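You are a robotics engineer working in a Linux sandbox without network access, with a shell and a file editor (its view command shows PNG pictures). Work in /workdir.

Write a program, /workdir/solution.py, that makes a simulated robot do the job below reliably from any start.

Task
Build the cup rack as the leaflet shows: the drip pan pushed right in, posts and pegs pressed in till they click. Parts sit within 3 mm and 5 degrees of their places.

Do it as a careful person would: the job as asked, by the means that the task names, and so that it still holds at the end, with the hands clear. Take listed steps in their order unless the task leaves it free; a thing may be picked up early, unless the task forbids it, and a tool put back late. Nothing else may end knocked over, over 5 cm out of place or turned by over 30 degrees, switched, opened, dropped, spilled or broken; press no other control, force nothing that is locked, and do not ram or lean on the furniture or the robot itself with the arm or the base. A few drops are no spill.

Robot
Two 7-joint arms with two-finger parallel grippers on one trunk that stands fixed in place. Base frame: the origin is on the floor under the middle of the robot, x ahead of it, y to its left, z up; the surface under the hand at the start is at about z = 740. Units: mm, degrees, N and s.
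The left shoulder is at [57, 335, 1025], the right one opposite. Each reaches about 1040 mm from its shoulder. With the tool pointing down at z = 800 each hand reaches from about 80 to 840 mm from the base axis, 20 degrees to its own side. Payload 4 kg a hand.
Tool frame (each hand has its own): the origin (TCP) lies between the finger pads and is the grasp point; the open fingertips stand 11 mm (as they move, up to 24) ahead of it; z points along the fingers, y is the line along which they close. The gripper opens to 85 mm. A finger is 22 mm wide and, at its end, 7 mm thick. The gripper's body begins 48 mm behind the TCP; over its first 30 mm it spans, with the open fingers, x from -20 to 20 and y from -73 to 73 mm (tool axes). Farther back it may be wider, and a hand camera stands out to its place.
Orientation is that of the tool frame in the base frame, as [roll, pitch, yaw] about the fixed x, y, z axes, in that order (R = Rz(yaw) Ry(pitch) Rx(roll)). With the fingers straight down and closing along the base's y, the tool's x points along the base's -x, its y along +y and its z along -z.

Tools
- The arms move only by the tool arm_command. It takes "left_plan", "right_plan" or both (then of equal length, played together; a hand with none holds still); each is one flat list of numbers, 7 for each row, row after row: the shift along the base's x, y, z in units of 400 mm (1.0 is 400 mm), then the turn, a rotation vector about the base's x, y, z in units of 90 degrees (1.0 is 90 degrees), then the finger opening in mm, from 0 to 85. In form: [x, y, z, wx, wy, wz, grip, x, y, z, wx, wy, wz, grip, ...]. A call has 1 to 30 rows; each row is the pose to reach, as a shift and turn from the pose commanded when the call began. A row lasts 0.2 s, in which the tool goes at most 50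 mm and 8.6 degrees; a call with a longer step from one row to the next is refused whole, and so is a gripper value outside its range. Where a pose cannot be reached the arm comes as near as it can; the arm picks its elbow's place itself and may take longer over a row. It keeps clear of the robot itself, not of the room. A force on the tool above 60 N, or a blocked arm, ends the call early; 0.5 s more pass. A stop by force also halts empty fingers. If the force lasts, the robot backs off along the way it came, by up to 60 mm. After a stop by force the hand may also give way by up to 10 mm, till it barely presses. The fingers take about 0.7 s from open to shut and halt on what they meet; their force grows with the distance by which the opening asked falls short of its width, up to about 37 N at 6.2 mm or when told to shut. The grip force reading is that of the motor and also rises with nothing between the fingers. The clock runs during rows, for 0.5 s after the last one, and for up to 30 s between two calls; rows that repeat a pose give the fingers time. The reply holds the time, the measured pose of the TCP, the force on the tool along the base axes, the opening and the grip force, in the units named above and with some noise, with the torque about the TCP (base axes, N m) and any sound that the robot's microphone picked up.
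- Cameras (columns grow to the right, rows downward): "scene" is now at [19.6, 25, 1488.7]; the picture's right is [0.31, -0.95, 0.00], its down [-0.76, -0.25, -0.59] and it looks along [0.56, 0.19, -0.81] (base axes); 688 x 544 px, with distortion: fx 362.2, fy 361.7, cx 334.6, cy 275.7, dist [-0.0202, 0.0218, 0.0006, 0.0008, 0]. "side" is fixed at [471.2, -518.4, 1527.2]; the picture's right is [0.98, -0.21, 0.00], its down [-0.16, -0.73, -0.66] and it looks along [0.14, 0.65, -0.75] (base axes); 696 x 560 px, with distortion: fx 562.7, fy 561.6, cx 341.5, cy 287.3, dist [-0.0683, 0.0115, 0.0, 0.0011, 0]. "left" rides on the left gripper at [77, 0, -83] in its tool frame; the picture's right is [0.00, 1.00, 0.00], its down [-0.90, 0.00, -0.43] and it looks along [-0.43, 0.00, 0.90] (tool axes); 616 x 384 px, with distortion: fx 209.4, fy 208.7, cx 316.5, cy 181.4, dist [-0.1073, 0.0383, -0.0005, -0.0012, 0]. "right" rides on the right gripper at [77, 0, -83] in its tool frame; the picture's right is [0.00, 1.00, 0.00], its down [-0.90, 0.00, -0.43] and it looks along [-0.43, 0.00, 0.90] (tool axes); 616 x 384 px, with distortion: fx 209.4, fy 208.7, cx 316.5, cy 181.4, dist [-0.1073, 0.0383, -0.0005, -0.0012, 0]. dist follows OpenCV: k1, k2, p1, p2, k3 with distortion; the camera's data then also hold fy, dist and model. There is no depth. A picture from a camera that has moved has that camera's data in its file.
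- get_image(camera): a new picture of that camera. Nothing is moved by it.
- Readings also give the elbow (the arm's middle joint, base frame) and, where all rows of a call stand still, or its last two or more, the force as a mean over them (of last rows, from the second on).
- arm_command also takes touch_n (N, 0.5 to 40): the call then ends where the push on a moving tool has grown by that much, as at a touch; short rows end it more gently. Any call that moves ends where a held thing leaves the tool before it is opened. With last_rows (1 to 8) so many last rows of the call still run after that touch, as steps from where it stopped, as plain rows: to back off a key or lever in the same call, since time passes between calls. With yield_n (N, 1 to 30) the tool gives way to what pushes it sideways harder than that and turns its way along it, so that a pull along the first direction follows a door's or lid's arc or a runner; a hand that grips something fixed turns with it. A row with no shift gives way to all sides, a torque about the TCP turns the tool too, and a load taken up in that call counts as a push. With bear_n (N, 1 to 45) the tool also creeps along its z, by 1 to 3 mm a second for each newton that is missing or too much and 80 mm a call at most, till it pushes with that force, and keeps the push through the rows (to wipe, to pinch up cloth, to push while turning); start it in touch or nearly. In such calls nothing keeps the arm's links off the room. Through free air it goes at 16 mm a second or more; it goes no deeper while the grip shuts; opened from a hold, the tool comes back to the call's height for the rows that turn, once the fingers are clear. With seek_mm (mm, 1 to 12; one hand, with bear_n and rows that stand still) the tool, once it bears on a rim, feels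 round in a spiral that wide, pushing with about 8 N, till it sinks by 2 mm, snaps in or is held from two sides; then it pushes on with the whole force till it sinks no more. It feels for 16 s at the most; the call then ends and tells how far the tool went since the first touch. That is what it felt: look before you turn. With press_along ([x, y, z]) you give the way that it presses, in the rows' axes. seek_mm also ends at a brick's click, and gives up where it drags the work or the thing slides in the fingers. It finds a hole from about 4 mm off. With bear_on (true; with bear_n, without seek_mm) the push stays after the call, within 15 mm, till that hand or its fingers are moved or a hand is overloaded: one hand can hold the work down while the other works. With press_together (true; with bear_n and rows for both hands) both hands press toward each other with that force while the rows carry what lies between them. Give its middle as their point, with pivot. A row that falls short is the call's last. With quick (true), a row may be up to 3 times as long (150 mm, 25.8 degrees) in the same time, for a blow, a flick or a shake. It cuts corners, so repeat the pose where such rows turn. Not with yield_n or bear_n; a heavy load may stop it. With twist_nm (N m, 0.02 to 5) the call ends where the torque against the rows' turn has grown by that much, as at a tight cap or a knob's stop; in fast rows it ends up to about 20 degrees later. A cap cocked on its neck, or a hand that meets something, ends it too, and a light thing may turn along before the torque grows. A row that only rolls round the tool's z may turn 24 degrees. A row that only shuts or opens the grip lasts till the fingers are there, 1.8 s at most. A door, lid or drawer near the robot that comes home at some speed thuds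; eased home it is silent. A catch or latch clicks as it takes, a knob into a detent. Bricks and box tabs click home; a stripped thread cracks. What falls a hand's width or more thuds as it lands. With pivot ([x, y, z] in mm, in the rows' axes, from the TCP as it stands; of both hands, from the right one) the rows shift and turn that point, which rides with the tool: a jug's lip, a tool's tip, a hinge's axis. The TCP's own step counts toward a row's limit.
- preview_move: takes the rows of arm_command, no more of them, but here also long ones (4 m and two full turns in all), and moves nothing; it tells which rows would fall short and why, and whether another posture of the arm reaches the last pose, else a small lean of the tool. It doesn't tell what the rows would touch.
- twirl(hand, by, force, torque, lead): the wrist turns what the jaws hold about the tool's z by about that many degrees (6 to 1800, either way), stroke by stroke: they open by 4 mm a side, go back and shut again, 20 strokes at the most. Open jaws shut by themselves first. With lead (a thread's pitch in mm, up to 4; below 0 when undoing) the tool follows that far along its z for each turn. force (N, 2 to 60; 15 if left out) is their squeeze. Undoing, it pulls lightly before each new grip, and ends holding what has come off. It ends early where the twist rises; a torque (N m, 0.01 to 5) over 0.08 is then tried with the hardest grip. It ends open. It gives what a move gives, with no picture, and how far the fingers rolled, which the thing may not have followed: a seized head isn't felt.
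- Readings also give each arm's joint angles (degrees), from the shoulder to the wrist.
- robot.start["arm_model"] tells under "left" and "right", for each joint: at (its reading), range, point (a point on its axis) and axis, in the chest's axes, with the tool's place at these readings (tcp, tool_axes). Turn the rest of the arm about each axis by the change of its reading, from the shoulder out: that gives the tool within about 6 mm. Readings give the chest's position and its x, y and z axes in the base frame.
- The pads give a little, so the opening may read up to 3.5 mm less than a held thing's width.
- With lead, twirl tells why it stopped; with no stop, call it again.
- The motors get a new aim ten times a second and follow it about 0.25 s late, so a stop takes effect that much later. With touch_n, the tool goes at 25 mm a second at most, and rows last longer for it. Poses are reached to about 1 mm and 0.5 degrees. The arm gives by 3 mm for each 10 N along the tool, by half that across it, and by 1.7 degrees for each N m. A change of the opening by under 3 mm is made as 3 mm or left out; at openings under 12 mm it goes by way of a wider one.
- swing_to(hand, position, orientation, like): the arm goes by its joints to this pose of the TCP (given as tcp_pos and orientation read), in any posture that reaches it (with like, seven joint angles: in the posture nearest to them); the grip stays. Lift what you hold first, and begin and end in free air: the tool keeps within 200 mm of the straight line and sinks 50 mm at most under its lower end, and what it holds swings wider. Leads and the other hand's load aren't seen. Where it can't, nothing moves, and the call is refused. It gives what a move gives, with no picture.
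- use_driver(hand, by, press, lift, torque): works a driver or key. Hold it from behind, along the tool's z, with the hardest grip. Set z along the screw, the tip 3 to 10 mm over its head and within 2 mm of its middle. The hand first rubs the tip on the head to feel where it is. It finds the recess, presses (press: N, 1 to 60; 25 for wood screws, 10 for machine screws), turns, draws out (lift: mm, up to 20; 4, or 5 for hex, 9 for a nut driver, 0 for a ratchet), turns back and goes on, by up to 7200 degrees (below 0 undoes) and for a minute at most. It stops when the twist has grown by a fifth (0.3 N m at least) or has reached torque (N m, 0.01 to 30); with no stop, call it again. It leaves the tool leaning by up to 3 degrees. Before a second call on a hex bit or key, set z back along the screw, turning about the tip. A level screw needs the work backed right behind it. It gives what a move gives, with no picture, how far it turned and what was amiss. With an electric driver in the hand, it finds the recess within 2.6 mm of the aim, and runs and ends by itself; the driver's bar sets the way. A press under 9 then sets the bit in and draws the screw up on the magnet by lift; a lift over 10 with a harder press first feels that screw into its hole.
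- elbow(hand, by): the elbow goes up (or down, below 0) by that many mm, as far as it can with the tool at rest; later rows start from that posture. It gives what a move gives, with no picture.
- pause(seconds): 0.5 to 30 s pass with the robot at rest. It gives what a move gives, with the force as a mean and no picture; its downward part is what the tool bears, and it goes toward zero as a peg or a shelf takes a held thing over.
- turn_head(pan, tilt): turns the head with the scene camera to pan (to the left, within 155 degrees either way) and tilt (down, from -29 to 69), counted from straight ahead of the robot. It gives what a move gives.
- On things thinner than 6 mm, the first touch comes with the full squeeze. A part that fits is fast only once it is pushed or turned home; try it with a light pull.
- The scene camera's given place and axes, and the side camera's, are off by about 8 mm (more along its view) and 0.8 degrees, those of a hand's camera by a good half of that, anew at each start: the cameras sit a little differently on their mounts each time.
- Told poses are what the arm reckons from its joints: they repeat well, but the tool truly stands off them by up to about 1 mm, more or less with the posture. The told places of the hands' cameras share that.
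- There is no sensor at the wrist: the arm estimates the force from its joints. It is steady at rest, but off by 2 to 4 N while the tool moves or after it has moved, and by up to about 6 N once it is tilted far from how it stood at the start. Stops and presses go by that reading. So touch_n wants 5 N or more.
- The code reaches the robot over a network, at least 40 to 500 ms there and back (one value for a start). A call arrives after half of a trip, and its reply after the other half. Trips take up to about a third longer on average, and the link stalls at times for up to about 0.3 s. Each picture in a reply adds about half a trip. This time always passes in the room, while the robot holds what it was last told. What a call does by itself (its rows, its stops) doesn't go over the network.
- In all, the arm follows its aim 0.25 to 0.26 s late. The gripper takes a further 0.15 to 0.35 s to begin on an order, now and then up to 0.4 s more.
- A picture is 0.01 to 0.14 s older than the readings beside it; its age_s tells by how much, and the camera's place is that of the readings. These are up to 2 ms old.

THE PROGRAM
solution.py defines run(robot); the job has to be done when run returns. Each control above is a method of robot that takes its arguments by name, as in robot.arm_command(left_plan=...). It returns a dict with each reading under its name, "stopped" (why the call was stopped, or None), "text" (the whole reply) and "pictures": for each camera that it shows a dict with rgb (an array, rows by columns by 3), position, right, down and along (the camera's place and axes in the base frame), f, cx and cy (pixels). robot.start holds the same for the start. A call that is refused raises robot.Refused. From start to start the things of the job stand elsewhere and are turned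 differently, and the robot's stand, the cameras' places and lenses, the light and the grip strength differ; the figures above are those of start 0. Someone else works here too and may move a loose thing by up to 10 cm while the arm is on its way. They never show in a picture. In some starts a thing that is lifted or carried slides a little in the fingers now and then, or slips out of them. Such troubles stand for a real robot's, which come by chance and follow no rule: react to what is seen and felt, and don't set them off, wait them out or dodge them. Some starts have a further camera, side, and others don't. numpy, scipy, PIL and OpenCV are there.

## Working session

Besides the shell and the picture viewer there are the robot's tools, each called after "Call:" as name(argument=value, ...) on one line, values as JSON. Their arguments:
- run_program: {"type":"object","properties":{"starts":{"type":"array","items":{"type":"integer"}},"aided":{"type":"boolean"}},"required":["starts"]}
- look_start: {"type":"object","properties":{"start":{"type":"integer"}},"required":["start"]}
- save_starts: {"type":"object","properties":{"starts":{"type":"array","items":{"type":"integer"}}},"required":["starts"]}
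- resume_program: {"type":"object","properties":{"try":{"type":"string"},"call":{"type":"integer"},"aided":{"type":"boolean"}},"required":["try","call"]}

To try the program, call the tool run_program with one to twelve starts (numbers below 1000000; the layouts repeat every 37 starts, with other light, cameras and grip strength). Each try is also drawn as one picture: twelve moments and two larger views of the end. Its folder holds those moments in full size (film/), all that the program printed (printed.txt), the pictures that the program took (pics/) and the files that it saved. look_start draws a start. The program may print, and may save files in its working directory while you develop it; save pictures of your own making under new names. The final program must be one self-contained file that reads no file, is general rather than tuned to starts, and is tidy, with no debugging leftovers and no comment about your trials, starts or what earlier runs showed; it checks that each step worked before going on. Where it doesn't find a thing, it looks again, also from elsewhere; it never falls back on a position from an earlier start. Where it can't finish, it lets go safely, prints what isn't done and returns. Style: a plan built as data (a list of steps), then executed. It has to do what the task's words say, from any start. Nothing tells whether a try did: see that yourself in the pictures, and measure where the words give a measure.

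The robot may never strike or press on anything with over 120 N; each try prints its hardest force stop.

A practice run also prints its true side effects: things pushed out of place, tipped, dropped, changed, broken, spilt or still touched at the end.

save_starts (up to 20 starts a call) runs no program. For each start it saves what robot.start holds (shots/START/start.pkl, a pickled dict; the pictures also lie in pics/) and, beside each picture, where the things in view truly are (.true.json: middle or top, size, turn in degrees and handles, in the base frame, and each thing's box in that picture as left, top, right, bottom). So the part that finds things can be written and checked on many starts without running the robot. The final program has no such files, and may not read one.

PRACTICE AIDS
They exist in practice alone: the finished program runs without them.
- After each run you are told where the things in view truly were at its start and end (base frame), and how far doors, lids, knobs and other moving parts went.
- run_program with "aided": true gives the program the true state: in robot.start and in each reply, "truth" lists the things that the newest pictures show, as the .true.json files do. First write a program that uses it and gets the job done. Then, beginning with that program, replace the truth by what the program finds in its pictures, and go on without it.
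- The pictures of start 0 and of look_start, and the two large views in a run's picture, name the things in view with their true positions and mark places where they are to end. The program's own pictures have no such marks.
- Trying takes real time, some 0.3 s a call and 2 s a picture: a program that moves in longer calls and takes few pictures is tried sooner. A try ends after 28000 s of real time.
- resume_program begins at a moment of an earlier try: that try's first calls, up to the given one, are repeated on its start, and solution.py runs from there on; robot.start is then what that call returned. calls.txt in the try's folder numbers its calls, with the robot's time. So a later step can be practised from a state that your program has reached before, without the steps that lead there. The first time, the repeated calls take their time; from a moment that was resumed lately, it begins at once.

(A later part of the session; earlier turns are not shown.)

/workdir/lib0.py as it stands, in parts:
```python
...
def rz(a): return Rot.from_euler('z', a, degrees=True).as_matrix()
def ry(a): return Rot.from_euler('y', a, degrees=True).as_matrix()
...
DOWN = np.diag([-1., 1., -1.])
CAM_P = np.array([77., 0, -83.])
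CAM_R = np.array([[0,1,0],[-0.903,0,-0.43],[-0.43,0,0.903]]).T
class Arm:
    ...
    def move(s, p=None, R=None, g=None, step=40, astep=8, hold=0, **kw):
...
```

Call:
run_program(starts=[0], aided=true)

```text
start 0: the program ran to its end; ended at 10 s after 13 calls; force stops 0; side effects: none; picture: runs/003_start0/film.png
truly, at the start (base frame, mm): cup rack base middle [553.0, 250.0, 768.0], turned -135.0 degrees; drip pan middle [724.0, -65.0, 755.0], turned -90.0 degrees; saucer comb middle [807.0, 556.0, 763.0], turned 22.0 degrees; chopstick holder middle [775.0, -207.0, 780.0], turned 83.0 degrees; divider middle [488.0, 34.0, 789.0], turned -97.0 degrees; upper tier middle [572.0, 607.0, 752.0], turned 85.0 degrees; carrying bar middle [718.0, 361.0, 757.0], turned 178.0 degrees; carrying bar middle [746.0, 188.0, 757.0], turned 5.0 degrees; rack post middle [599.0, -38.0, 816.0], turned 93.0 degrees; rack post middle [602.0, -98.0, 816.0], turned 93.0 degrees; rack post middle [605.0, -158.0, 816.0], turned 93.0 degrees; rack post middle [609.0, -218.0, 816.0], turned 93.0 degrees; cup peg middle [479.0, -68.0, 748.0], turned 54.0 degrees; cup peg middle [451.0, -114.0, 748.0], turned 139.0 degrees; cup peg middle [473.0, -195.0, 748.0], turned -166.0 degrees; post block middle [582.0, -129.0, 752.0], turned -87.0 degrees
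truly, at the end (base frame, mm): cup rack base middle [553.0, 250.0, 768.0], turned -135.0 degrees; drip pan middle [724.0, -65.0, 755.0], turned -90.0 degrees; saucer comb middle [807.0, 556.0, 763.0], turned 22.0 degrees; chopstick holder middle [775.0, -207.0, 780.0], turned 83.0 degrees; divider middle [488.0, 34.0, 789.0], turned -97.0 degrees; upper tier middle [572.0, 607.0, 752.0], turned 85.0 degrees; carrying bar middle [718.0, 361.0, 757.0], turned 178.0 degrees; carrying bar middle [746.0, 188.0, 757.0], turned 5.0 degrees; rack post middle [599.0, -38.0, 816.0], turned 93.0 degrees; rack post middle [602.0, -98.0, 816.0], turned 93.0 degrees; rack post middle [605.0, -158.0, 816.0], turned 93.0 degrees; rack post middle [609.0, -218.0, 816.0], turned 93.0 degrees; cup peg middle [479.0, -68.0, 748.0], turned 54.0 degrees; cup peg middle [451.0, -114.0, 748.0], turned 139.0 degrees; cup peg middle [473.0, -195.0, 748.0], turned -166.0 degrees; cup rack leaflet middle [901.0, 225.0, 873.0], turned -90.0 degrees
[216.0, 84.0, 24.0], 'yaw': -87.0, 'tilt': 0, 'foot_top_z': [740.0, 764.0]}], 'pictures': {}}
time: 6.6
left_tcp_pos: [650.2, 280.2, 1050.0]
left_orientation: [179.9, 20.0, 180.0]
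left_contact_force: [-2.1, 0.0, -0.3]
left_wrist_torque: [0.13, -0.3, -0.01]
left_opening: 85.3
left_finger_force: 0.1
left_joint angles: [-28.5, 40.4, -68.1, 75.1, 49.1, 71.8, 142.4]
left_elbow: [291.2, 466.0, 1348.8]
right_tcp_pos: [400.0, -400.2, 1100.5]
right_orientation: [180.0, 0.0, 180.0]
right_contact_force: [-2.1, -0.2, 0.9]
right_wrist_torque: [-0.07, -0.44, -0.01]
right_opening: 85.3
right_finger_force: 0.1
right_joint angles: [-69.4, 15.5, -73.6, 90.0, 14.8, 85.7, 175.2]
right_elbow: [87.8, -433.1, 1432.1]
left joints allow a turn about the tool's z of: [40.0, -360.0]
chest position: [-0.1, 0.1, 1024.9]
chest axes: [[1.0, 0.0, 0.0], [0.0, 1.0, 0.0], [0.0, 0.0, 1.0]]
head pan, tilt: [18.3, 53.7]
time: 7.8
left_tcp_pos: [649.6, 279.9, 1050.3]
left_orientation: [179.8, 40.0, 180.0]
left_contact_force: [-2.6, -3.7, -2.2]
left_wrist_torque: [0.52, -0.56, 0.2]
left_opening: 85.3
left_finger_force: 0.1
left_joint angles: [-37.4, 30.0, -66.6, 99.8, 64.8, 42.0, 122.0]
left_elbow: [217.1, 462.0, 1391.9]
right_tcp_pos: [400.0, -400.2, 1100.5]
right_orientation: [180.0, 0.0, 180.0]
right_contact_force: [-4.5, -0.8, 1.2]
right_wrist_torque: [0.06, -0.7, -0.04]
right_opening: 85.3
right_finger_force: 0.0
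right_joint angles: [-69.3, 15.5, -73.5, 90.0, 14.8, 85.7, 175.2]
right_elbow: [87.8, -433.1, 1432.1]
left joints allow a turn about the tool's z of: [60.0, -360.0]
chest position: [-0.1, 0.1, 1024.9]
chest axes: [[1.0, 0.0, 0.0], [0.0, 1.0, 0.0], [0.0, 0.0, 1.0]]
head pan, tilt: [18.3, 53.7]
time: 9.8
left_tcp_pos: [649.8, 279.7, 1050.7]
left_orientation: [-179.8, 59.9, -179.8]
left_contact_force: [-1.2, -3.2, 0.2]
left_wrist_torque: [0.23, 0.14, 0.34]
left_opening: 85.3
left_finger_force: 0.1
left_joint angles: [-36.3, 26.5, -60.2, 119.7, 122.8, 34.8, 62.8]
left_elbow: [201.8, 445.1, 1404.0]
right_tcp_pos: [400.0, -400.3, 1100.5]
right_orientation: [180.0, 0.0, 180.0]
right_contact_force: [-2.2, -0.8, 1.6]
right_wrist_torque: [0.01, -0.31, -0.04]
right_opening: 85.3
right_finger_force: 0.1
right_joint angles: [-69.4, 15.5, -73.6, 90.0, 14.8, 85.7, 175.3]
right_elbow: [87.8, -433.1, 1432.1]
left joints allow a turn about the tool's z of: [180.0, -290.0]
chest position: [-0.1, 0.1, 1024.9]
chest axes: [[1.0, 0.0, 0.0], [0.0, 1.0, 0.0], [0.0, 0.0, 1.0]]
head pan, tilt: [18.3, 53.7]
```

```bash
cd /workdir/runs/003_start0; ls -R . | head -60; cat calls.txt; cut -c1-900 printed.txt | head -80
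```

```text
.:
calls.txt
film
film.png
pics
printed.txt
solution.py

./film:
00_0s.png
01_0s.png
02_5s.png
03_5s.png
04_5s.png
05_5s.png
06_10s.png
07_10s.png
08_10s.png
09_10s.png
10_10s.png
11_10s.png

./pics:
000_left.json
000_left.png
000_right.json
000_right.png
000_scene.json
000_scene.png
000_side.json
000_side.png
002_left.json
002_left.png
008_left.json
008_left.png
010_left.json
010_left.png
012_left.json
012_left.png
013_side.json
013_side.png
014_scene.json
014_scene.png
1 1.3 s arm_command
2 1.4 s get_image
3 1.5 s preview_move
4 4.3 s arm_command
5 5.2 s arm_command
6 6.6 s arm_command
7 6.6 s get_image
8 7.8 s arm_command
9 7.9 s get_image
10 9.8 s arm_command
11 9.8 s get_image
12 9.9 s get_image
13 10.1 s get_image
['Refused', 'start']
time: 1.3
left_tcp_pos: [552.9, 306.2, 1023.7]
left_orientation: [-179.8, 0.1, -179.8]
left_contact_force: [-1.9, 0.1, 0.2]
left_wrist_torque: [-0.31, -0.09, -0.32]
left_opening: 85.3
left_finger_force: 0.0
left_joint angles: [-31.8, 42.7, -70.4, 74.9, 39.7, 88.2, 146.1]
left_elbow: [293.8, 486.1, 1338.1]
right_tcp_pos: [443.9, -119.7, 1087.5]
right_orientation: [-180.0, 0.0, -180.0]
right_contact_force: [-0.4, 0.3, 0.0]
right_wrist_torque: [-0.04, -0.03, 0.03]
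right_opening: 85.3
right_finger_force: 0.1
right_joint angles: [6.0, 20.5, -33.6, 77.3, 11.2, 85.5, 141.2]
right_elbow: [204.1, -320.9, 1419.8]
left joints allow a turn about the tool's z of: [40.0, -360.0]
chest position: [-0.1, 0.1, 1024.9]
chest axes: [[1.0, 0.0, 0.0], [0.0, 1.0, 0.0], [0.0, 0.0, 1.0]]
head pan, tilt: [18.3, 53.7]
dict_keys(['stopped', 'text', 'time', 'left_tcp_pos', 'left_orientation', 'left_contact_force', 'left_wrist_torque', 'left_opening', 'left_finger_force', 'left_joint angles', 'left_elbow', 'right_tcp_pos', 'right_orientation', 'right_contact_force', 'right_wrist_torque', 'right_opening', 'right_finger_force', 'right_joint angles', 'right_elbow', "left joints allow a turn about the tool's z of", 'chest position', 'chest axes', 'head pan, tilt', 'truth', 'pictures']) dict_keys([])
taken
dict_keys(['stopped', 'text', 'taken', 'truth', 'pictures']) dict_keys(['left'])
{'position': array([ 475.4,  306.6, 1107.1]), 'right': array([-0.0021,  1.    , -0.0033]), 'down': array([0.9026, 0.0033, 0.4305]), 'along': array([ 0.4305, -0.002 , -0.9026]), 'f': 209.4, 'cx': 316.5, 'cy': 181.4, 'fy': 208.7, 'dist': array([-0.1073,  0.0383, -0.0005, -0.0012,  0.    ]), 'model': 'radial', 'age_s': 0.052}
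{'stopped': None, 'text': 'left hand would fall short: row 1, 2 (row 1: joint 4, 7 at its end (1 is at the shoulder); short by 27.0 mm and 0.0 degrees; no clear posture reaches the last pose from here)', 'left hand would fall short': 'row 1, 2 (row 1: joint 4, 7 at its end (1 is at the shoulder); short by 27.0 mm and 0.0 degrees; no clear posture reaches the last pose from here)', 'truth': [{'name': 'cup rack base', 'centre': [553.0, 250.0, 768.0], 'size': [240.0, 140.0, 56.0], 'yaw': -135.0, 'tilt': 0, 'foot_top_z': [740.0, 796.0]}, {'name': 'drip pan', 'centre': [724.0, -65.0, 755.0], 'size': [173.0, 138.0, 30.0], 'yaw': -90.0, 'tilt': 0, 'foot_top_z': [740.0, 770.0]}, {'name': 'saucer comb', 'centre': [807.0, 556.0, 763.0], 'size': [189.0, 107.0, 46.0], 'yaw': 22.0, 'tilt': 0, 'foot_top_z': [740.0, 786.0]}, {'name': 'chopstick holder', 'centre': [775.0, -207.0, 780.0], 'size': [54.0, 
time: 6.6
left_tcp_pos: [650.2, 280.2, 1050.0]
left_orientation: [179.9, 20.0, 180.0]
left_contact_force: [-2.1, 0.0, -0.3]
left_wrist_torque: [0.13, -0.3, -0.01]
left_opening: 85.3
left_finger_force: 0.1
left_joint angles: [-28.5, 40.4, -68.1, 75.1, 49.1, 71.8, 142.4]
left_elbow: [291.2, 466.0, 1348.8]
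right_tcp_pos: [400.0, -400.2, 1100.5]
right_orientation: [180.0, 0.0, 180.0]
right_contact_force: [-2.1, -0.2, 0.9]
right_wrist_torque: [-0.07, -0.44, -0.01]
right_opening: 85.3
right_finger_force: 0.1
right_joint angles: [-69.4, 15.5, -73.6, 90.0, 14.8, 85.7, 175.2]
right_elbow: [87.8, -433.1, 1432.1]
left joints allow a turn about the tool's z of: [40.0, -360.0]
chest position: [-0.1, 0.1, 1024.9]
chest axes: [[1.0, 0.0, 0.0], [0.0, 1.0, 0.0], [0.0, 0.0, 1.0]]
head pan, tilt: [18.3, 53.7]
time: 7.8
left_tcp_pos: [649.6, 279.9, 1050.3]
left_orientation: [179.8, 40.0, 180.0]
left_contact_force: [-2.6, -3.7, -2.2]
left_wrist_torque: [0.52, -0.56, 0.2]
left_opening: 85.3
left_finger_force: 0.1
left_joint angles: [-37.4, 30.0, -66.6, 99.8, 64.8, 42.0, 122.0]
left_elbow: [217.1, 462.0, 1391.9]
right_tcp_pos: [400.0, -400.2, 1100.5]
right_orientation: [180.0, 0.0, 180.0]
right_contact_force: [-4.5, -0.8, 1.2]
right_wrist_torque: [0.06, -0.7, -0.04]
right_opening: 85.3
right_finger_force: 0.0
right_joint angles: [-69.3, 15.5, -73.5, 90.0, 14.8, 85.7, 175.2]
right_elbow: [87.8, -433.1, 1432.1]
left joints allow a turn about the tool's z of: [60.0, -360.0]
chest position: [-0.1, 0.1, 1024.9]
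chest axes: [[1.0, 0.0, 0.0], [0.0, 1.0, 0.0], [0.0, 0.0, 1.0]]
head pan, tilt: [18.3, 53.7]
time: 9.8
left_tcp_pos: [649.8, 279.7, 1050.7]
left_orientation: [-179.8, 59.9, -179.8]
left_contact_force: [-1.2, -3.2, 0.2]
left_wrist_torque: [0.23, 0.14, 0.34]
left_opening: 85.3
left_finger_force: 0.1
left_joint angles: [-36.3, 26.5, -60.2, 119.7, 122.8, 34.8, 62.8]
left_elbow: [201.8, 445.1, 1404.0]
right_tcp_pos: [400.0, -400.3, 1100.5]
right_orientation: [180.0, 0.0, 180.0]
```

View /workdir/runs/003_start0/film.png

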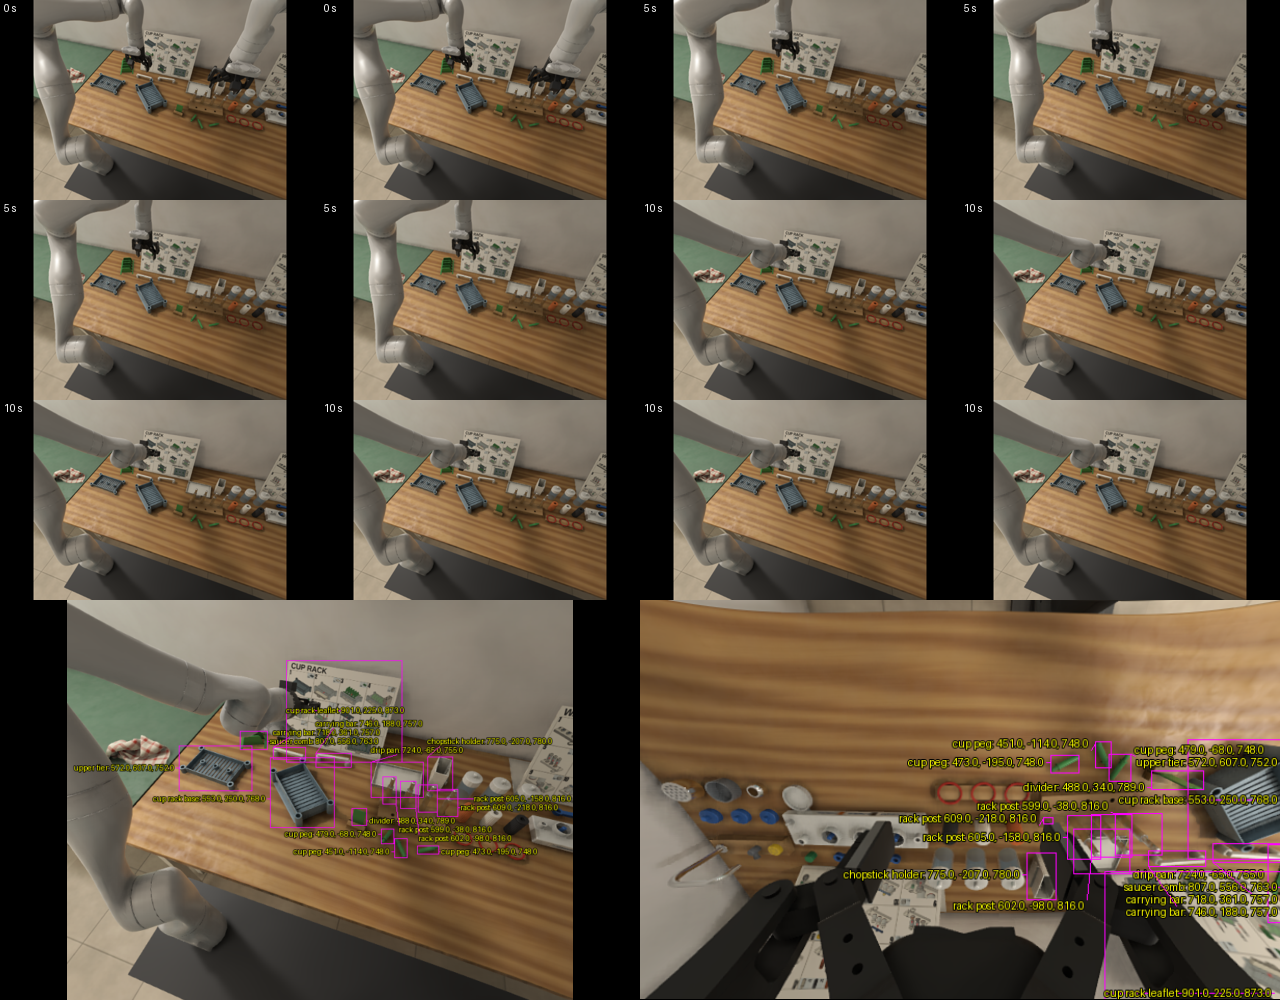

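```bash
cd /workdir; cat > show.py <<'E'
import sys, cv2, numpy as np
# show.py out scale cols [flip] files...
out, sc, cols = sys.argv[1], float(sys.argv[2]), int(sys.argv[3])
fs = sys.argv[4:]
flip = fs[0]=='flip'
if flip: fs=fs[1:]
ims=[]
for f in fs:
    im=cv2.imread(f)
    if flip: im=im[::-1,::-1].copy()
    im=cv2.resize(im,None,fx=sc,fy=sc,interpolation=cv2.INTER_CUBIC if sc>1 else cv2.INTER_AREA)
    cv2.putText(im,f.split('/')[-1][:-4],(5,18),0,0.6,(0,255,255),2)
    ims.append(im)
h=max(i.shape[0] for i in ims); w=max(i.shape[1] for i in ims)
rows=(len(ims)+cols-1)//cols
o=np.zeros((rows*h,cols*w,3),np.uint8)
for k,i in enumerate(ims): o[k//cols*h:k//cols*h+i.shape[0],k%cols*w:k%cols*w+i.shape[1]]=i
cv2.imwrite(out,o)
E
python3 show.py v/a.png 1.5 2 flip runs/003_start0/pics/{008,010,012}_left.png; grep -o "{'name': 'cup rack leaflet[^}]*}" runs/003_start0/printed.txt; grep -o "'name': '[^']*'" runs/003_start0/printed.txt | sort | uniq -c
```

```text
      2 'name': 'carrying bar'
      1 'name': 'chopstick holder'
      3 'name': 'cup peg'
      1 'name': 'cup rack base'
      1 'name': 'divider'
      1 'name': 'drip pan'
      1 'name': 'post block'
      4 'name': 'rack post'
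      1 'name': 'saucer comb'
      1 'name': 'upper tier'
```

View /workdir/v/a.png

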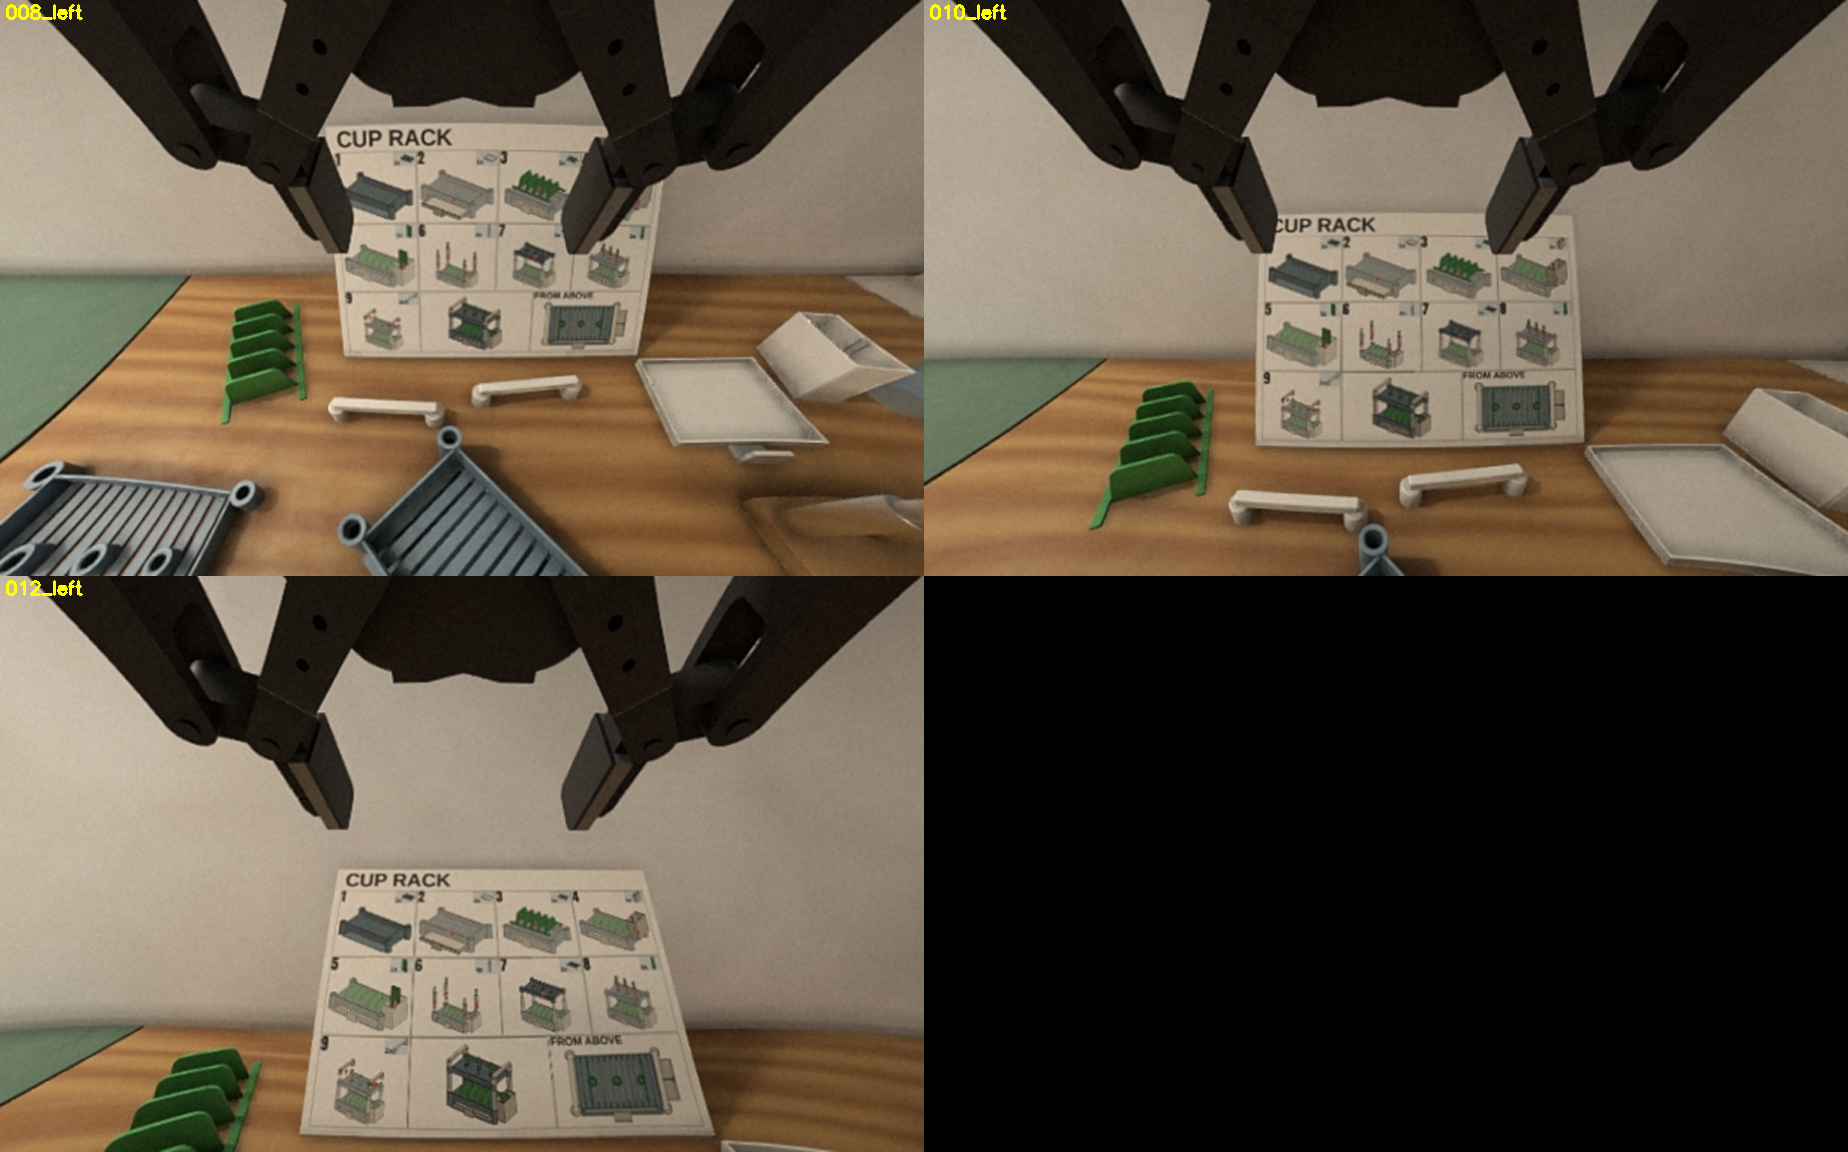

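```bash
cd /workdir; cat > geo.py <<'E'
import json, numpy as np, cv2
def load(f):
    c=json.load(open(f[:-4]+'.json')) if f.endswith('.png') else json.load(open(f+'.json'))
    for k in ('position','right','down','along','dist'): c[k]=np.array(c[k],float)
    c['rgb']=cv2.imread(f if f.endswith('.png') else f+'.png')[:,:,::-1].copy()
    return c
def KR(c):
    R=np.array([c['right'],c['down'],c['along']]); u,_,v=np.linalg.svd(R)
    return np.array([[c['f'],0,c['cx']],[0,c['fy'],c['cy']],[0,0,1.]]), u@v
def ray(c,uv):
    K,R=KR(c)
    n=cv2.undistortPointsIter(np.array(uv,float).reshape(-1,1,2),K,c['dist'],None,None,(3,50,1e-9)).reshape(-1,2)
    d=np.c_[n,np.ones(len(n))]@R
    return d/np.linalg.norm(d,axis=1,keepdims=True)
def onz(c,uv,z):
    d=ray(c,uv); return c['position']+d*((z-c['position'][2])/d[:,2:])
def tri(obs):
    A=np.zeros((3,3)); b=np.zeros(3)
    for c,uv in obs:
        d=ray(c,uv)[0]; M=np.eye(3)-np.outer(d,d); A+=M; b+=M@c['position']
    return np.linalg.solve(A,b)
E
python3 -c "
from geo import *
c=load('runs/003_start0/pics/012_left.png')
f=lambda x,y:(615.5-x/1.5,383.5-y/1.5)
print(onz(c,[f(300,1134-576),f(714,1135-576)],742))
"
```

```text
[[813.93514511 430.65079187 742.        ]
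 [813.55306996   9.65804694 742.        ]]
```

```bash
cd /workdir; cat > prog.py <<'E'
def run(robot):
    L, Rr = Arm(robot, 'left'), Arm(robot, 'right')
    Rr.move([400, -400, 1100])
    n = np.array([-0.896, 0, 0.445]); up = np.array([0.445, 0, 0.896]); c = np.array([880, 220, 873.])
    R = ry(-55) @ DOWN
    L.move([650, 280, 1050], R)
    for v in (75, -10, -95):
        for y in ((150, 50, -50, -150) if v != -10 else (-150, -50, 50, 150)):
            cam = c + up*(v-5) + [0, y, 0] + n*125
            L.move(cam - R @ CAM_P, R)
            robot.get_image(camera='left')
E
cat lib0.py prog.py > solution.py
```

```text
(no output)
```

Call:
run_program(starts=[0])

```text
start 0: the program ran to its end; ended at 26 s after 26 calls; force stops 0; side effects: none; picture: runs/004_start0/film.png
truly, at the start (base frame, mm): cup rack base middle [553.0, 250.0, 768.0], turned -135.0 degrees; drip pan middle [724.0, -65.0, 755.0], turned -90.0 degrees; saucer comb middle [807.0, 556.0, 763.0], turned 22.0 degrees; chopstick holder middle [775.0, -207.0, 780.0], turned 83.0 degrees; divider middle [488.0, 34.0, 789.0], turned -97.0 degrees; upper tier middle [572.0, 607.0, 752.0], turned 85.0 degrees; carrying bar middle [718.0, 361.0, 757.0], turned 178.0 degrees; carrying bar middle [746.0, 188.0, 757.0], turned 5.0 degrees; rack post middle [599.0, -38.0, 816.0], turned 93.0 degrees; rack post middle [602.0, -98.0, 816.0], turned 93.0 degrees; rack post middle [605.0, -158.0, 816.0], turned 93.0 degrees; rack post middle [609.0, -218.0, 816.0], turned 93.0 degrees; cup peg middle [479.0, -68.0, 748.0], turned 54.0 degrees; cup peg middle [451.0, -114.0, 748.0], turned 139.0 degrees; cup peg middle [473.0, -195.0, 748.0], turned -166.0 degrees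; post block middle [582.0, -129.0, 752.0], turned -87.0 degrees
truly, at the end (base frame, mm): cup rack base middle [553.0, 250.0, 768.0], turned -135.0 degrees; drip pan middle [724.0, -65.0, 755.0], turned -90.0 degrees; saucer comb middle [807.0, 556.0, 763.0], turned 22.0 degrees; chopstick holder middle [775.0, -207.0, 780.0], turned 83.0 degrees; divider middle [488.0, 34.0, 789.0], turned -97.0 degrees; upper tier middle [572.0, 607.0, 752.0], turned 85.0 degrees; carrying bar middle [718.0, 361.0, 757.0], turned 178.0 degrees; carrying bar middle [746.0, 188.0, 757.0], turned 5.0 degrees; rack post middle [599.0, -38.0, 816.0], turned 93.0 degrees; rack post middle [602.0, -98.0, 816.0], turned 93.0 degrees; rack post middle [605.0, -158.0, 816.0], turned 93.0 degrees; rack post middle [609.0, -218.0, 816.0], turned 93.0 degrees; cup peg middle [479.0, -68.0, 748.0], turned 54.0 degrees; cup peg middle [451.0, -114.0, 748.0], turned 139.0 degrees; cup peg middle [473.0, -195.0, 748.0], turned -166.0 degrees; cup rack leaflet middle [901.0, 225.0, 873.0], turned -90.0 degrees
```

```bash
cd /workdir; cat runs/004_start0/printed.txt; python3 - <<'E'
import glob,cv2,numpy as np
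fs=sorted(glob.glob('runs/004_start0/pics/*_left.png'))[1:]
ims=[cv2.resize(cv2.imread(f)[::-1,::-1][150:384,170:430],None,fx=2.5,fy=2.5,interpolation=cv2.INTER_CUBIC) for f in fs]
order=[0,1,2,3,7,6,5,4,8,9,10,11]
ims=[cv2.convertScaleAbs(ims[i],alpha=1.3) for i in order]
cv2.imwrite('v/a.png',np.vstack([np.hstack(ims[0:3]),np.hstack(ims[3:6])]))
cv2.imwrite('v/b.png',np.vstack([np.hstack(ims[6:9]),np.hstack(ims[9:12])]))
E
```

```text
(no output)
```

View /workdir/v/a.png

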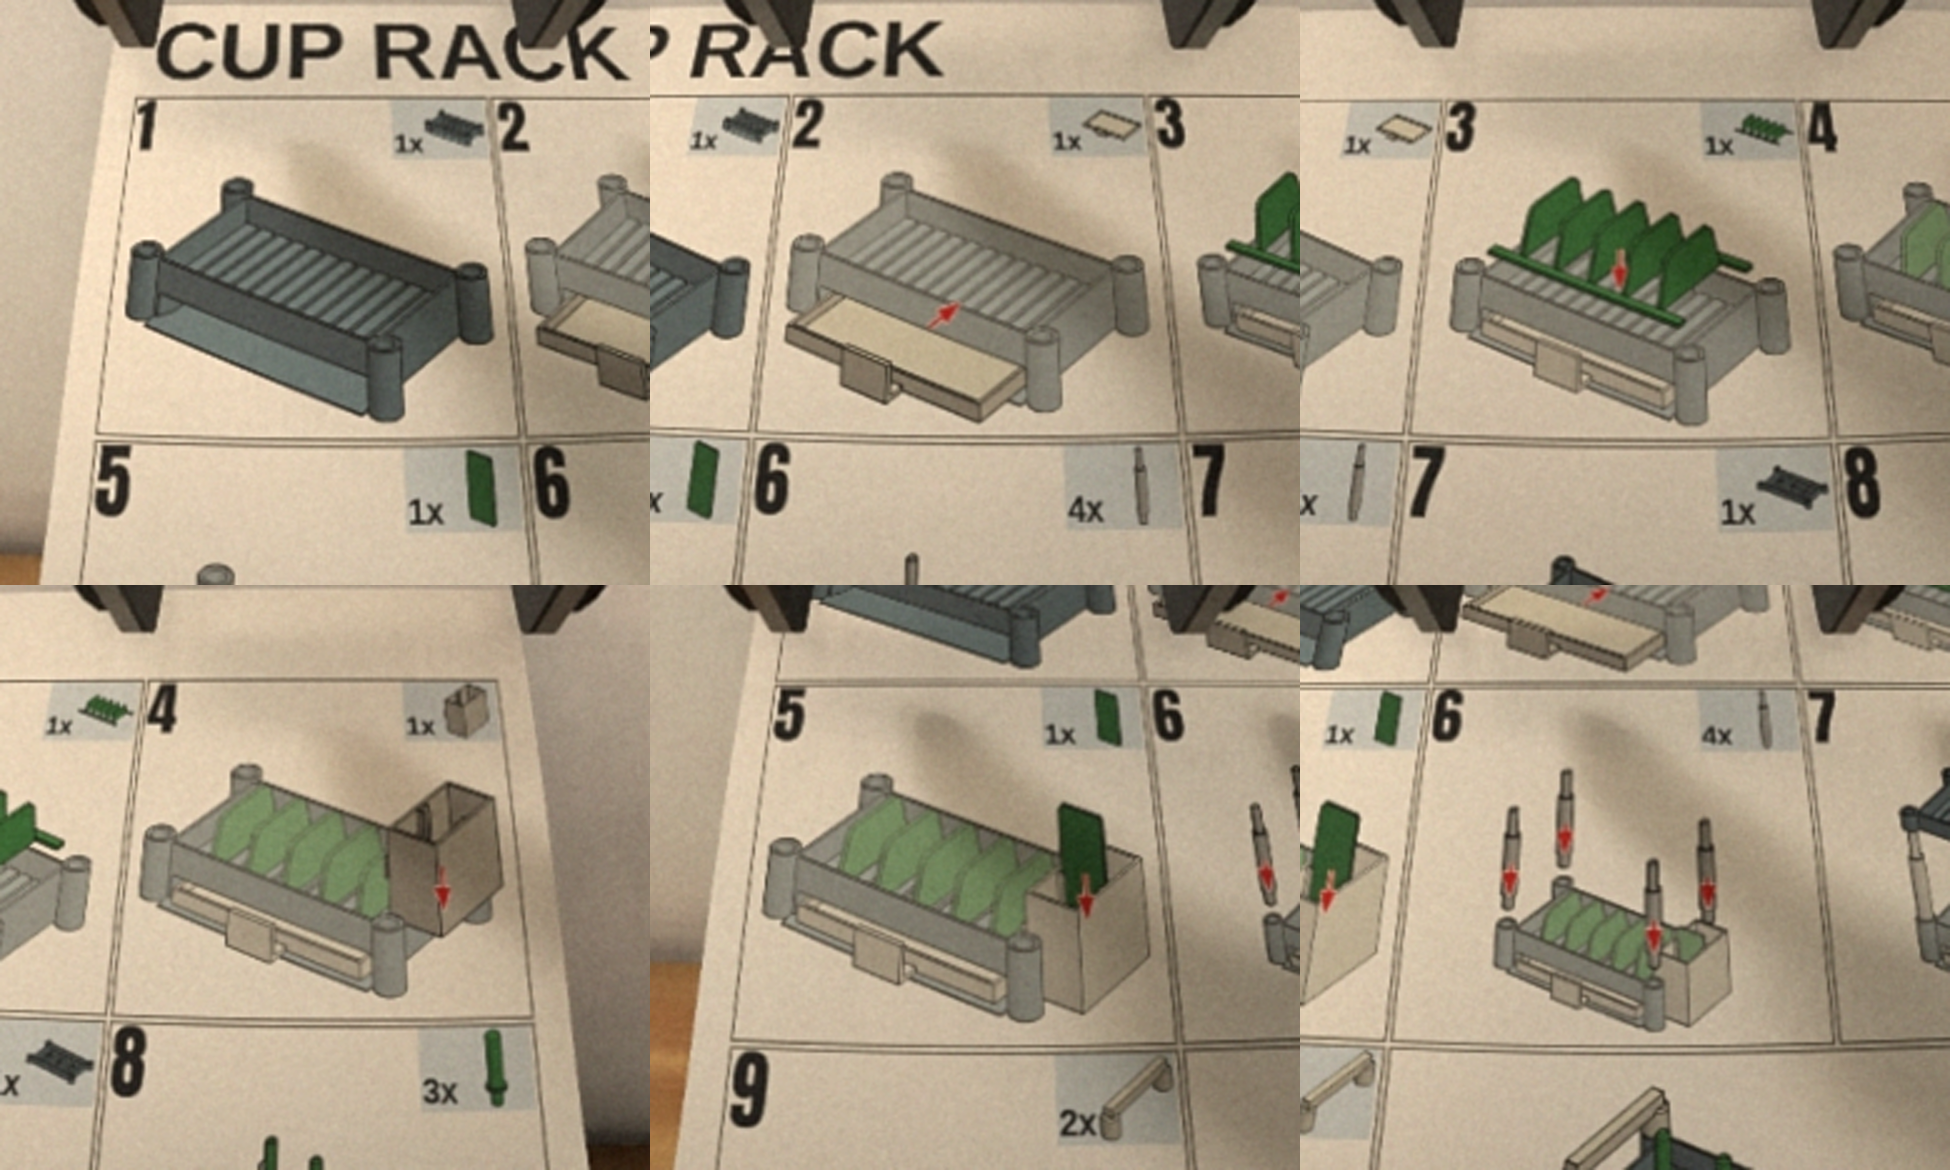

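View /workdir/v/b.png

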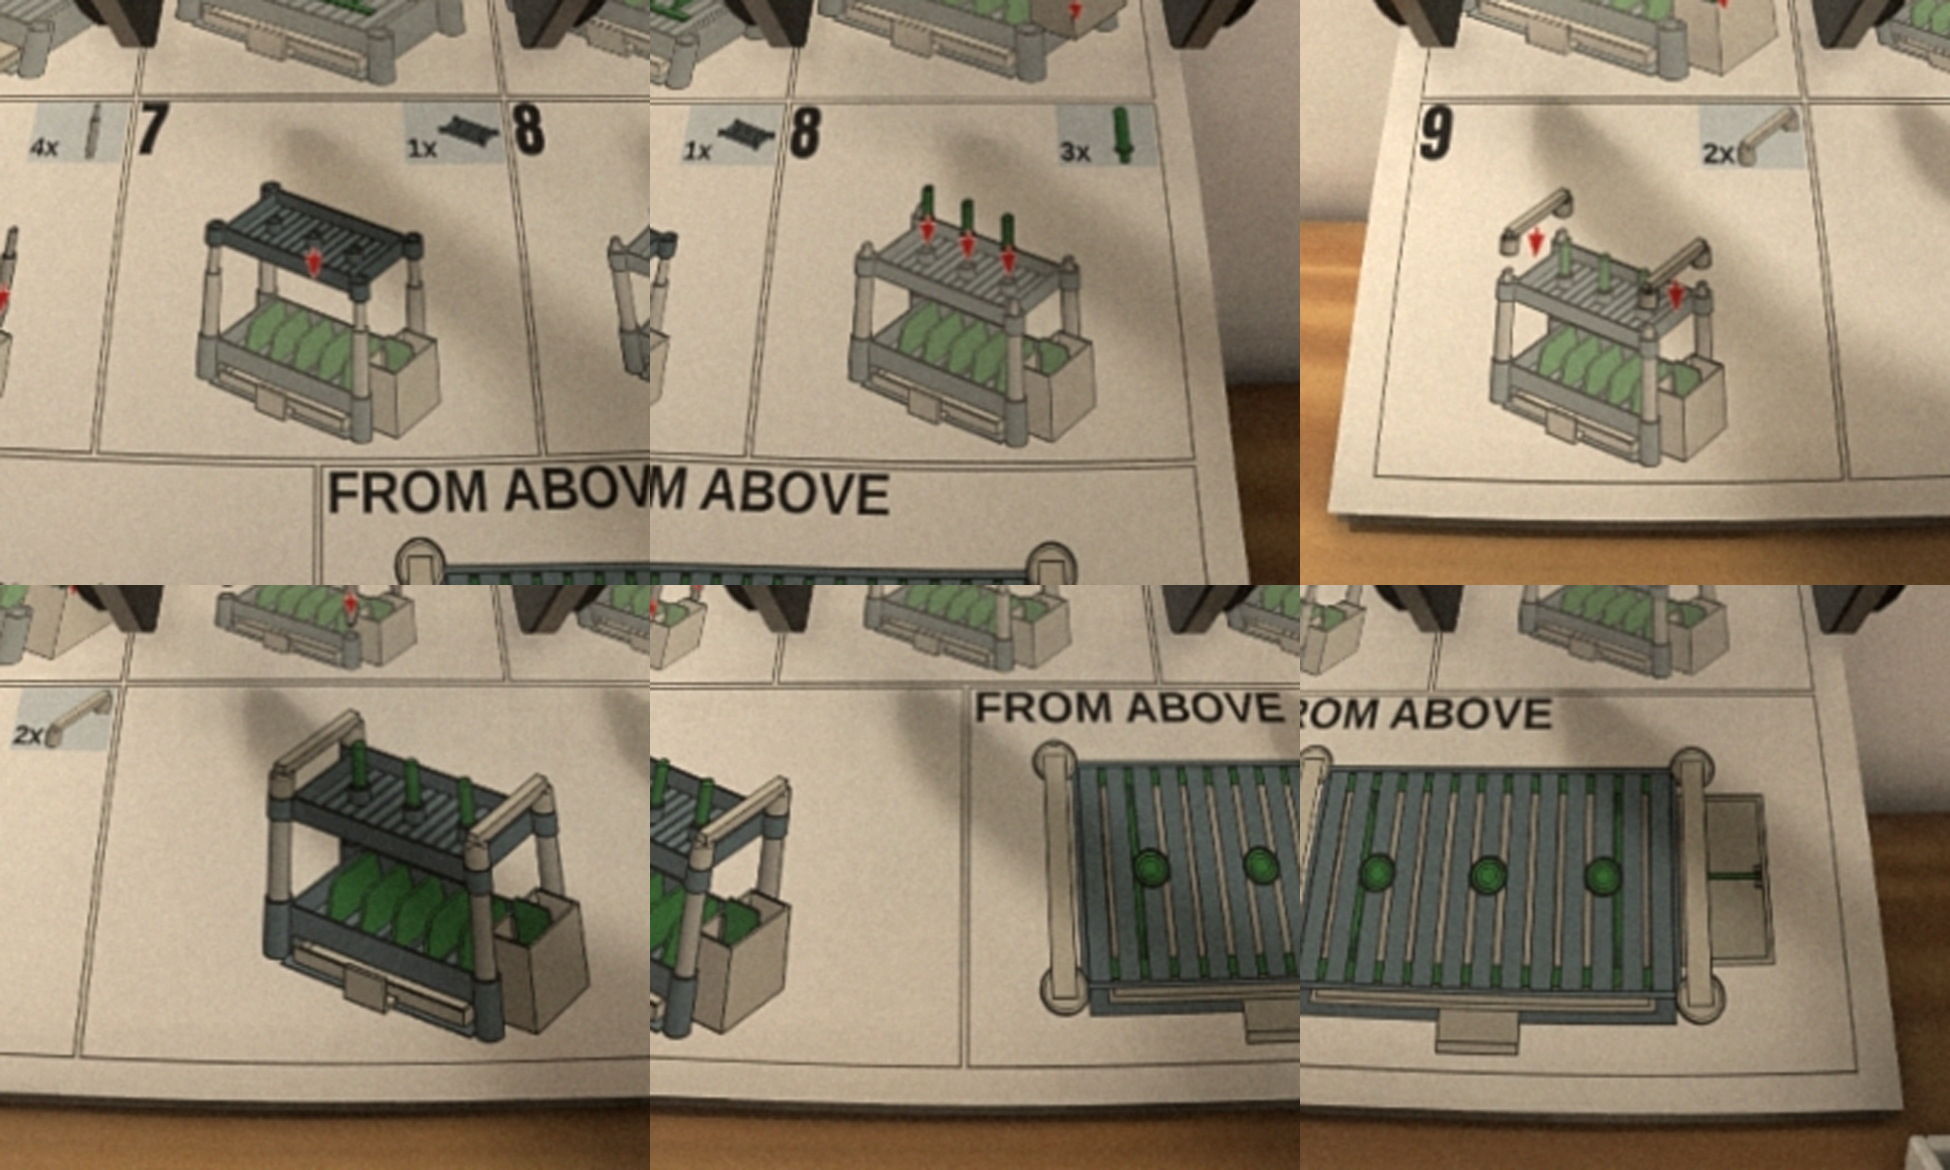

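```bash
cd /workdir; cat >> lib0.py <<'E'
    yaw = 0.
    def go(s, p, yaw=None, pitch=0, g=None, **kw):
        yaw = s.yaw if yaw is None else yaw
        p = np.array(p, float); p0, y0 = s.p.copy(), s.yaw
        n = int(abs(yaw - y0)//130) + 1
        for k in range(1, n+1):
            s.move(p0 + (p-p0)*k/n, rz(y0+(yaw-y0)*k/n) @ ry(-pitch) @ DOWN, g, **kw)
        s.yaw = yaw
    def look(s, tgt, yaw, dist, pitch=0, off=0, safe=None):
        R = rz(yaw) @ ry(-pitch) @ DOWN
        d = R @ CAM_R @ np.array([0, -np.sin(np.radians(off)), np.cos(np.radians(off))])
        p = np.array(tgt) - d*dist - R @ CAM_P
        if safe:
            s.move([s.p[0], s.p[1], max(s.p[2], safe)])
            s.go([p[0], p[1], max(p[2], safe)], yaw, pitch)
        s.go(p, yaw, pitch)
        s.robot.get_image(camera=s.name)
        print('look', s.name, tgt, yaw, pitch, p.round(), s.last[s.name+'_joint angles'], s.last[s.name+'_tcp_pos'], s.last[s.name+'_orientation'])
E
cat > prog.py <<'E'
def run(robot):
    L, Rr = Arm(robot, 'left'), Arm(robot, 'right')
    Rr.move([400, -400, 1100])
    for y in (0, 45, 135, 225, 315):
        L.look([553, 250, 780], y, 190, 0, 10)
    L.look([553, 250, 765], 315, 190, 35, 10)
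    L.look([553, 250, 765], 285, 190, 35, 10)
    L.look([553, 250, 765], 45, 230, 35, 10, safe=950)
    L.look([553, 250, 765], 0, 230, 35, 10)
    for y in (0, 90, 180, 270):
        L.look([572, 607, 755], y, 160, 0, 10, safe=900 if y == 0 else None)
    L.look([572, 607, 755], 0, 170, 35, 10)
    for y in (20, 110, 200, 290):
        L.look([807, 556, 755], y, 165, 0, 10, safe=900 if y == 20 else None)
    L.look([807, 556, 755], 0, 190, 35, 10)
    L.look([718, 361, 760], 0, 130, 0, 10, safe=900)
    L.look([718, 361, 760], 90, 130, 0, 10)
    L.look([718, 361, 760], 0, 150, 30, 10, safe=900)
    L.go([400, 500, 1050], 0)
    Rr.go([450, -130, 1000])
    for y in (0, 90, 180, 270):
        Rr.look([602, -128, 830], y, 200, 0, 10)
    Rr.look([602, -128, 830], 0, 200, 35, 10, safe=960)
    Rr.look([470, -120, 748], 0, 150, 0, 10, safe=950)
    Rr.look([479, -68, 748], 50, 115, 0, 10)
    Rr.look([488, 34, 800], 0, 140, 0, 5, safe=900)
    Rr.look([488, 34, 800], 80, 140, 0, 5)
    Rr.look([488, 34, 790], 0, 150, 35, 10, safe=900)
    for y in (0, 90, 180, 270):
        Rr.look([724, -65, 750], y, 250, 0, 10, safe=950)
    for y in (0, 90, 180, 270):
        Rr.look([775, -207, 800], y, 140, 0, 15, safe=950)
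    Rr.look([775, -207, 790], 83, 170, 30, 10, safe=950)
    Rr.look([775, -207, 790], 110, 170, 30, 10, safe=950)
E
cat lib0.py prog.py > solution.py
```

```text
(no output)
```

Call:
run_program(starts=[0])

```text
start 0: the program ran to its end; ended at 184 s after 135 calls; force stops 0; side effects: none; picture: runs/005_start0/film.png
truly, at the start (base frame, mm): cup rack base middle [553.0, 250.0, 768.0], turned -135.0 degrees; drip pan middle [724.0, -65.0, 755.0], turned -90.0 degrees; saucer comb middle [807.0, 556.0, 763.0], turned 22.0 degrees; chopstick holder middle [775.0, -207.0, 780.0], turned 83.0 degrees; divider middle [488.0, 34.0, 789.0], turned -97.0 degrees; upper tier middle [572.0, 607.0, 752.0], turned 85.0 degrees; carrying bar middle [718.0, 361.0, 757.0], turned 178.0 degrees; carrying bar middle [746.0, 188.0, 757.0], turned 5.0 degrees; rack post middle [599.0, -38.0, 816.0], turned 93.0 degrees; rack post middle [602.0, -98.0, 816.0], turned 93.0 degrees; rack post middle [605.0, -158.0, 816.0], turned 93.0 degrees; rack post middle [609.0, -218.0, 816.0], turned 93.0 degrees; cup peg middle [479.0, -68.0, 748.0], turned 54.0 degrees; cup peg middle [451.0, -114.0, 748.0], turned 139.0 degrees; cup peg middle [473.0, -195.0, 748.0], turned -166.0 degrees; post block middle [582.0, -129.0, 752.0], turned -87.0 degrees
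truly, at the end (base frame, mm): cup rack base middle [553.0, 250.0, 768.0], turned -135.0 degrees; drip pan middle [724.0, -65.0, 755.0], turned -90.0 degrees; saucer comb middle [807.0, 556.0, 763.0], turned 22.0 degrees; chopstick holder middle [775.0, -207.0, 780.0], turned 83.0 degrees; divider middle [474.0, 47.0, 789.0], turned -103.0 degrees; upper tier middle [572.0, 607.0, 752.0], turned 85.0 degrees; carrying bar middle [718.0, 361.0, 757.0], turned 178.0 degrees; carrying bar middle [746.0, 188.0, 757.0], turned 5.0 degrees; rack post middle [597.0, -8.0, 816.0], turned 101.0 degrees; rack post middle [602.0, -69.0, 816.0], turned 94.0 degrees; rack post middle [607.0, -128.0, 816.0], turned 95.0 degrees; rack post middle [613.0, -188.0, 816.0], turned 94.0 degrees; cup peg middle [479.0, -68.0, 748.0], turned 54.0 degrees; cup peg middle [451.0, -114.0, 748.0], turned 139.0 degrees; cup peg middle [473.0, -195.0, 748.0], turned -166.0 degrees; post block middle [583.0, -100.0, 752.0], turned -85.0 degrees

right_elbow: [414.9, -191.2, 1203.1]
right joints allow a turn about the tool's z of: [270.0, -80.0]
chest position: [0.0, 0.1, 1024.9]
chest axes: [[1.0, 0.0, -0.0001], [0.0, 1.0, 0.0], [0.0001, 0.0, 1.0]]
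head pan, tilt: [18.3, 53.7]
  off by [-96.9  98.5  -2.6] s the arm can: row 1 (row 1: joint 4, 6 at its end (1 is at the shoulder); short by 1.0 mm and 3.0 degrees)
right joints allow a turn about the tool's z of: [260.0, -80.0]
chest position: [-0.1, 0.1, 1024.9]
chest axes: [[1.0, 0.0, 0.0], [0.0, 1.0, 0.0], [0.0, 0.0, 1.0]]
head pan, tilt: [18.3, 53.7]
  off by [-96.9  98.5  -2.7] : 0.2
right_joint angles: [25.1, 60.0, 45.7, 34.1, -47.4, 100.1, 8.8]
right_elbow: [395.0, -180.9, 1231.8]
right joints allow a turn about the tool's z of: [180.0, -170.0]
chest position: [-0.1, 0.1, 1024.9]
chest axes: [[1.0, 0.0, 0.0], [0.0, 1.0, 0.0], [0.0, 0.0, 1.0]]
head pan, tilt: [18.3, 53.7]
  off by [-96.5  99.2  -3. ] ight_joint angles: [27.8, 63.0, 46.3, 43.6, -48.9, 90.9, 14.1]
right_elbow: [397.2, -161.0, 1211.0]
right joints allow a turn about the tool's z of: [190.0, -170.0]
chest position: [-0.2, 0.1, 1024.9]
chest axes: [[1.0, 0.0, 0.0001], [0.0, 1.0, 0.0], [-0.0001, 0.0, 1.0]]
head pan, tilt: [18.3, 53.7]
look right [775, -207, 790] 83 30 [ 773. -220.  876.] [27.8, 63.0, 46.3, 43.6, -48.9, 90.9, 14.1] [676.9, -120.7, 872.9] [-170.2, 4.2, 11.8]
  off by [-97.2  99.1  -2.9] e: 0.2
right_joint angles: [25.2, 59.9, 45.5, 34.1, -47.1, 99.9, 8.8]
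right_elbow: [395.1, -180.9, 1232.0]
right joints allow a turn about the tool's z of: [180.0, -170.0]
chest position: [-0.1, 0.1, 1024.9]
chest axes: [[1.0, 0.0, 0.0], [0.0, 1.0, 0.0], [0.0, 0.0, 1.0]]
head pan, tilt: [18.3, 53.7]
  off by [-97.   98.3  -3.8]  0.0
right_joint angles: [18.7, 67.6, 40.7, 11.7, -45.6, 111.4, 25.3]
right_elbow: [432.1, -211.9, 1181.0]
right joints allow a turn about the tool's z of: [200.0, -150.0]
chest position: [-0.1, 0.1, 1024.9]
chest axes: [[1.0, 0.0, 0.0], [0.0, 1.0, 0.0], [0.0, 0.0, 1.0]]
head pan, tilt: [18.3, 53.7]
  off by [-96.7  97.7  -2.8] : 0.1
right_joint angles: [24.2, 67.7, 44.4, 29.7, -46.3, 99.1, 33.9]
right_elbow: [420.0, -176.2, 1180.9]
right joints allow a turn about the tool's z of: [210.0, -150.0]
chest position: [-0.2, 0.1, 1024.9]
chest axes: [[1.0, 0.0, 0.0], [0.0, 1.0, 0.0], [0.0, 0.0, 1.0]]
head pan, tilt: [18.3, 53.7]
look right [775, -207, 790] 110 30 [ 779. -219.  876.] [24.2, 67.7, 44.4, 29.7, -46.3, 99.1, 33.9] [682.8, -121.5, 873.1] [-170.1, 4.0, 38.6]
```

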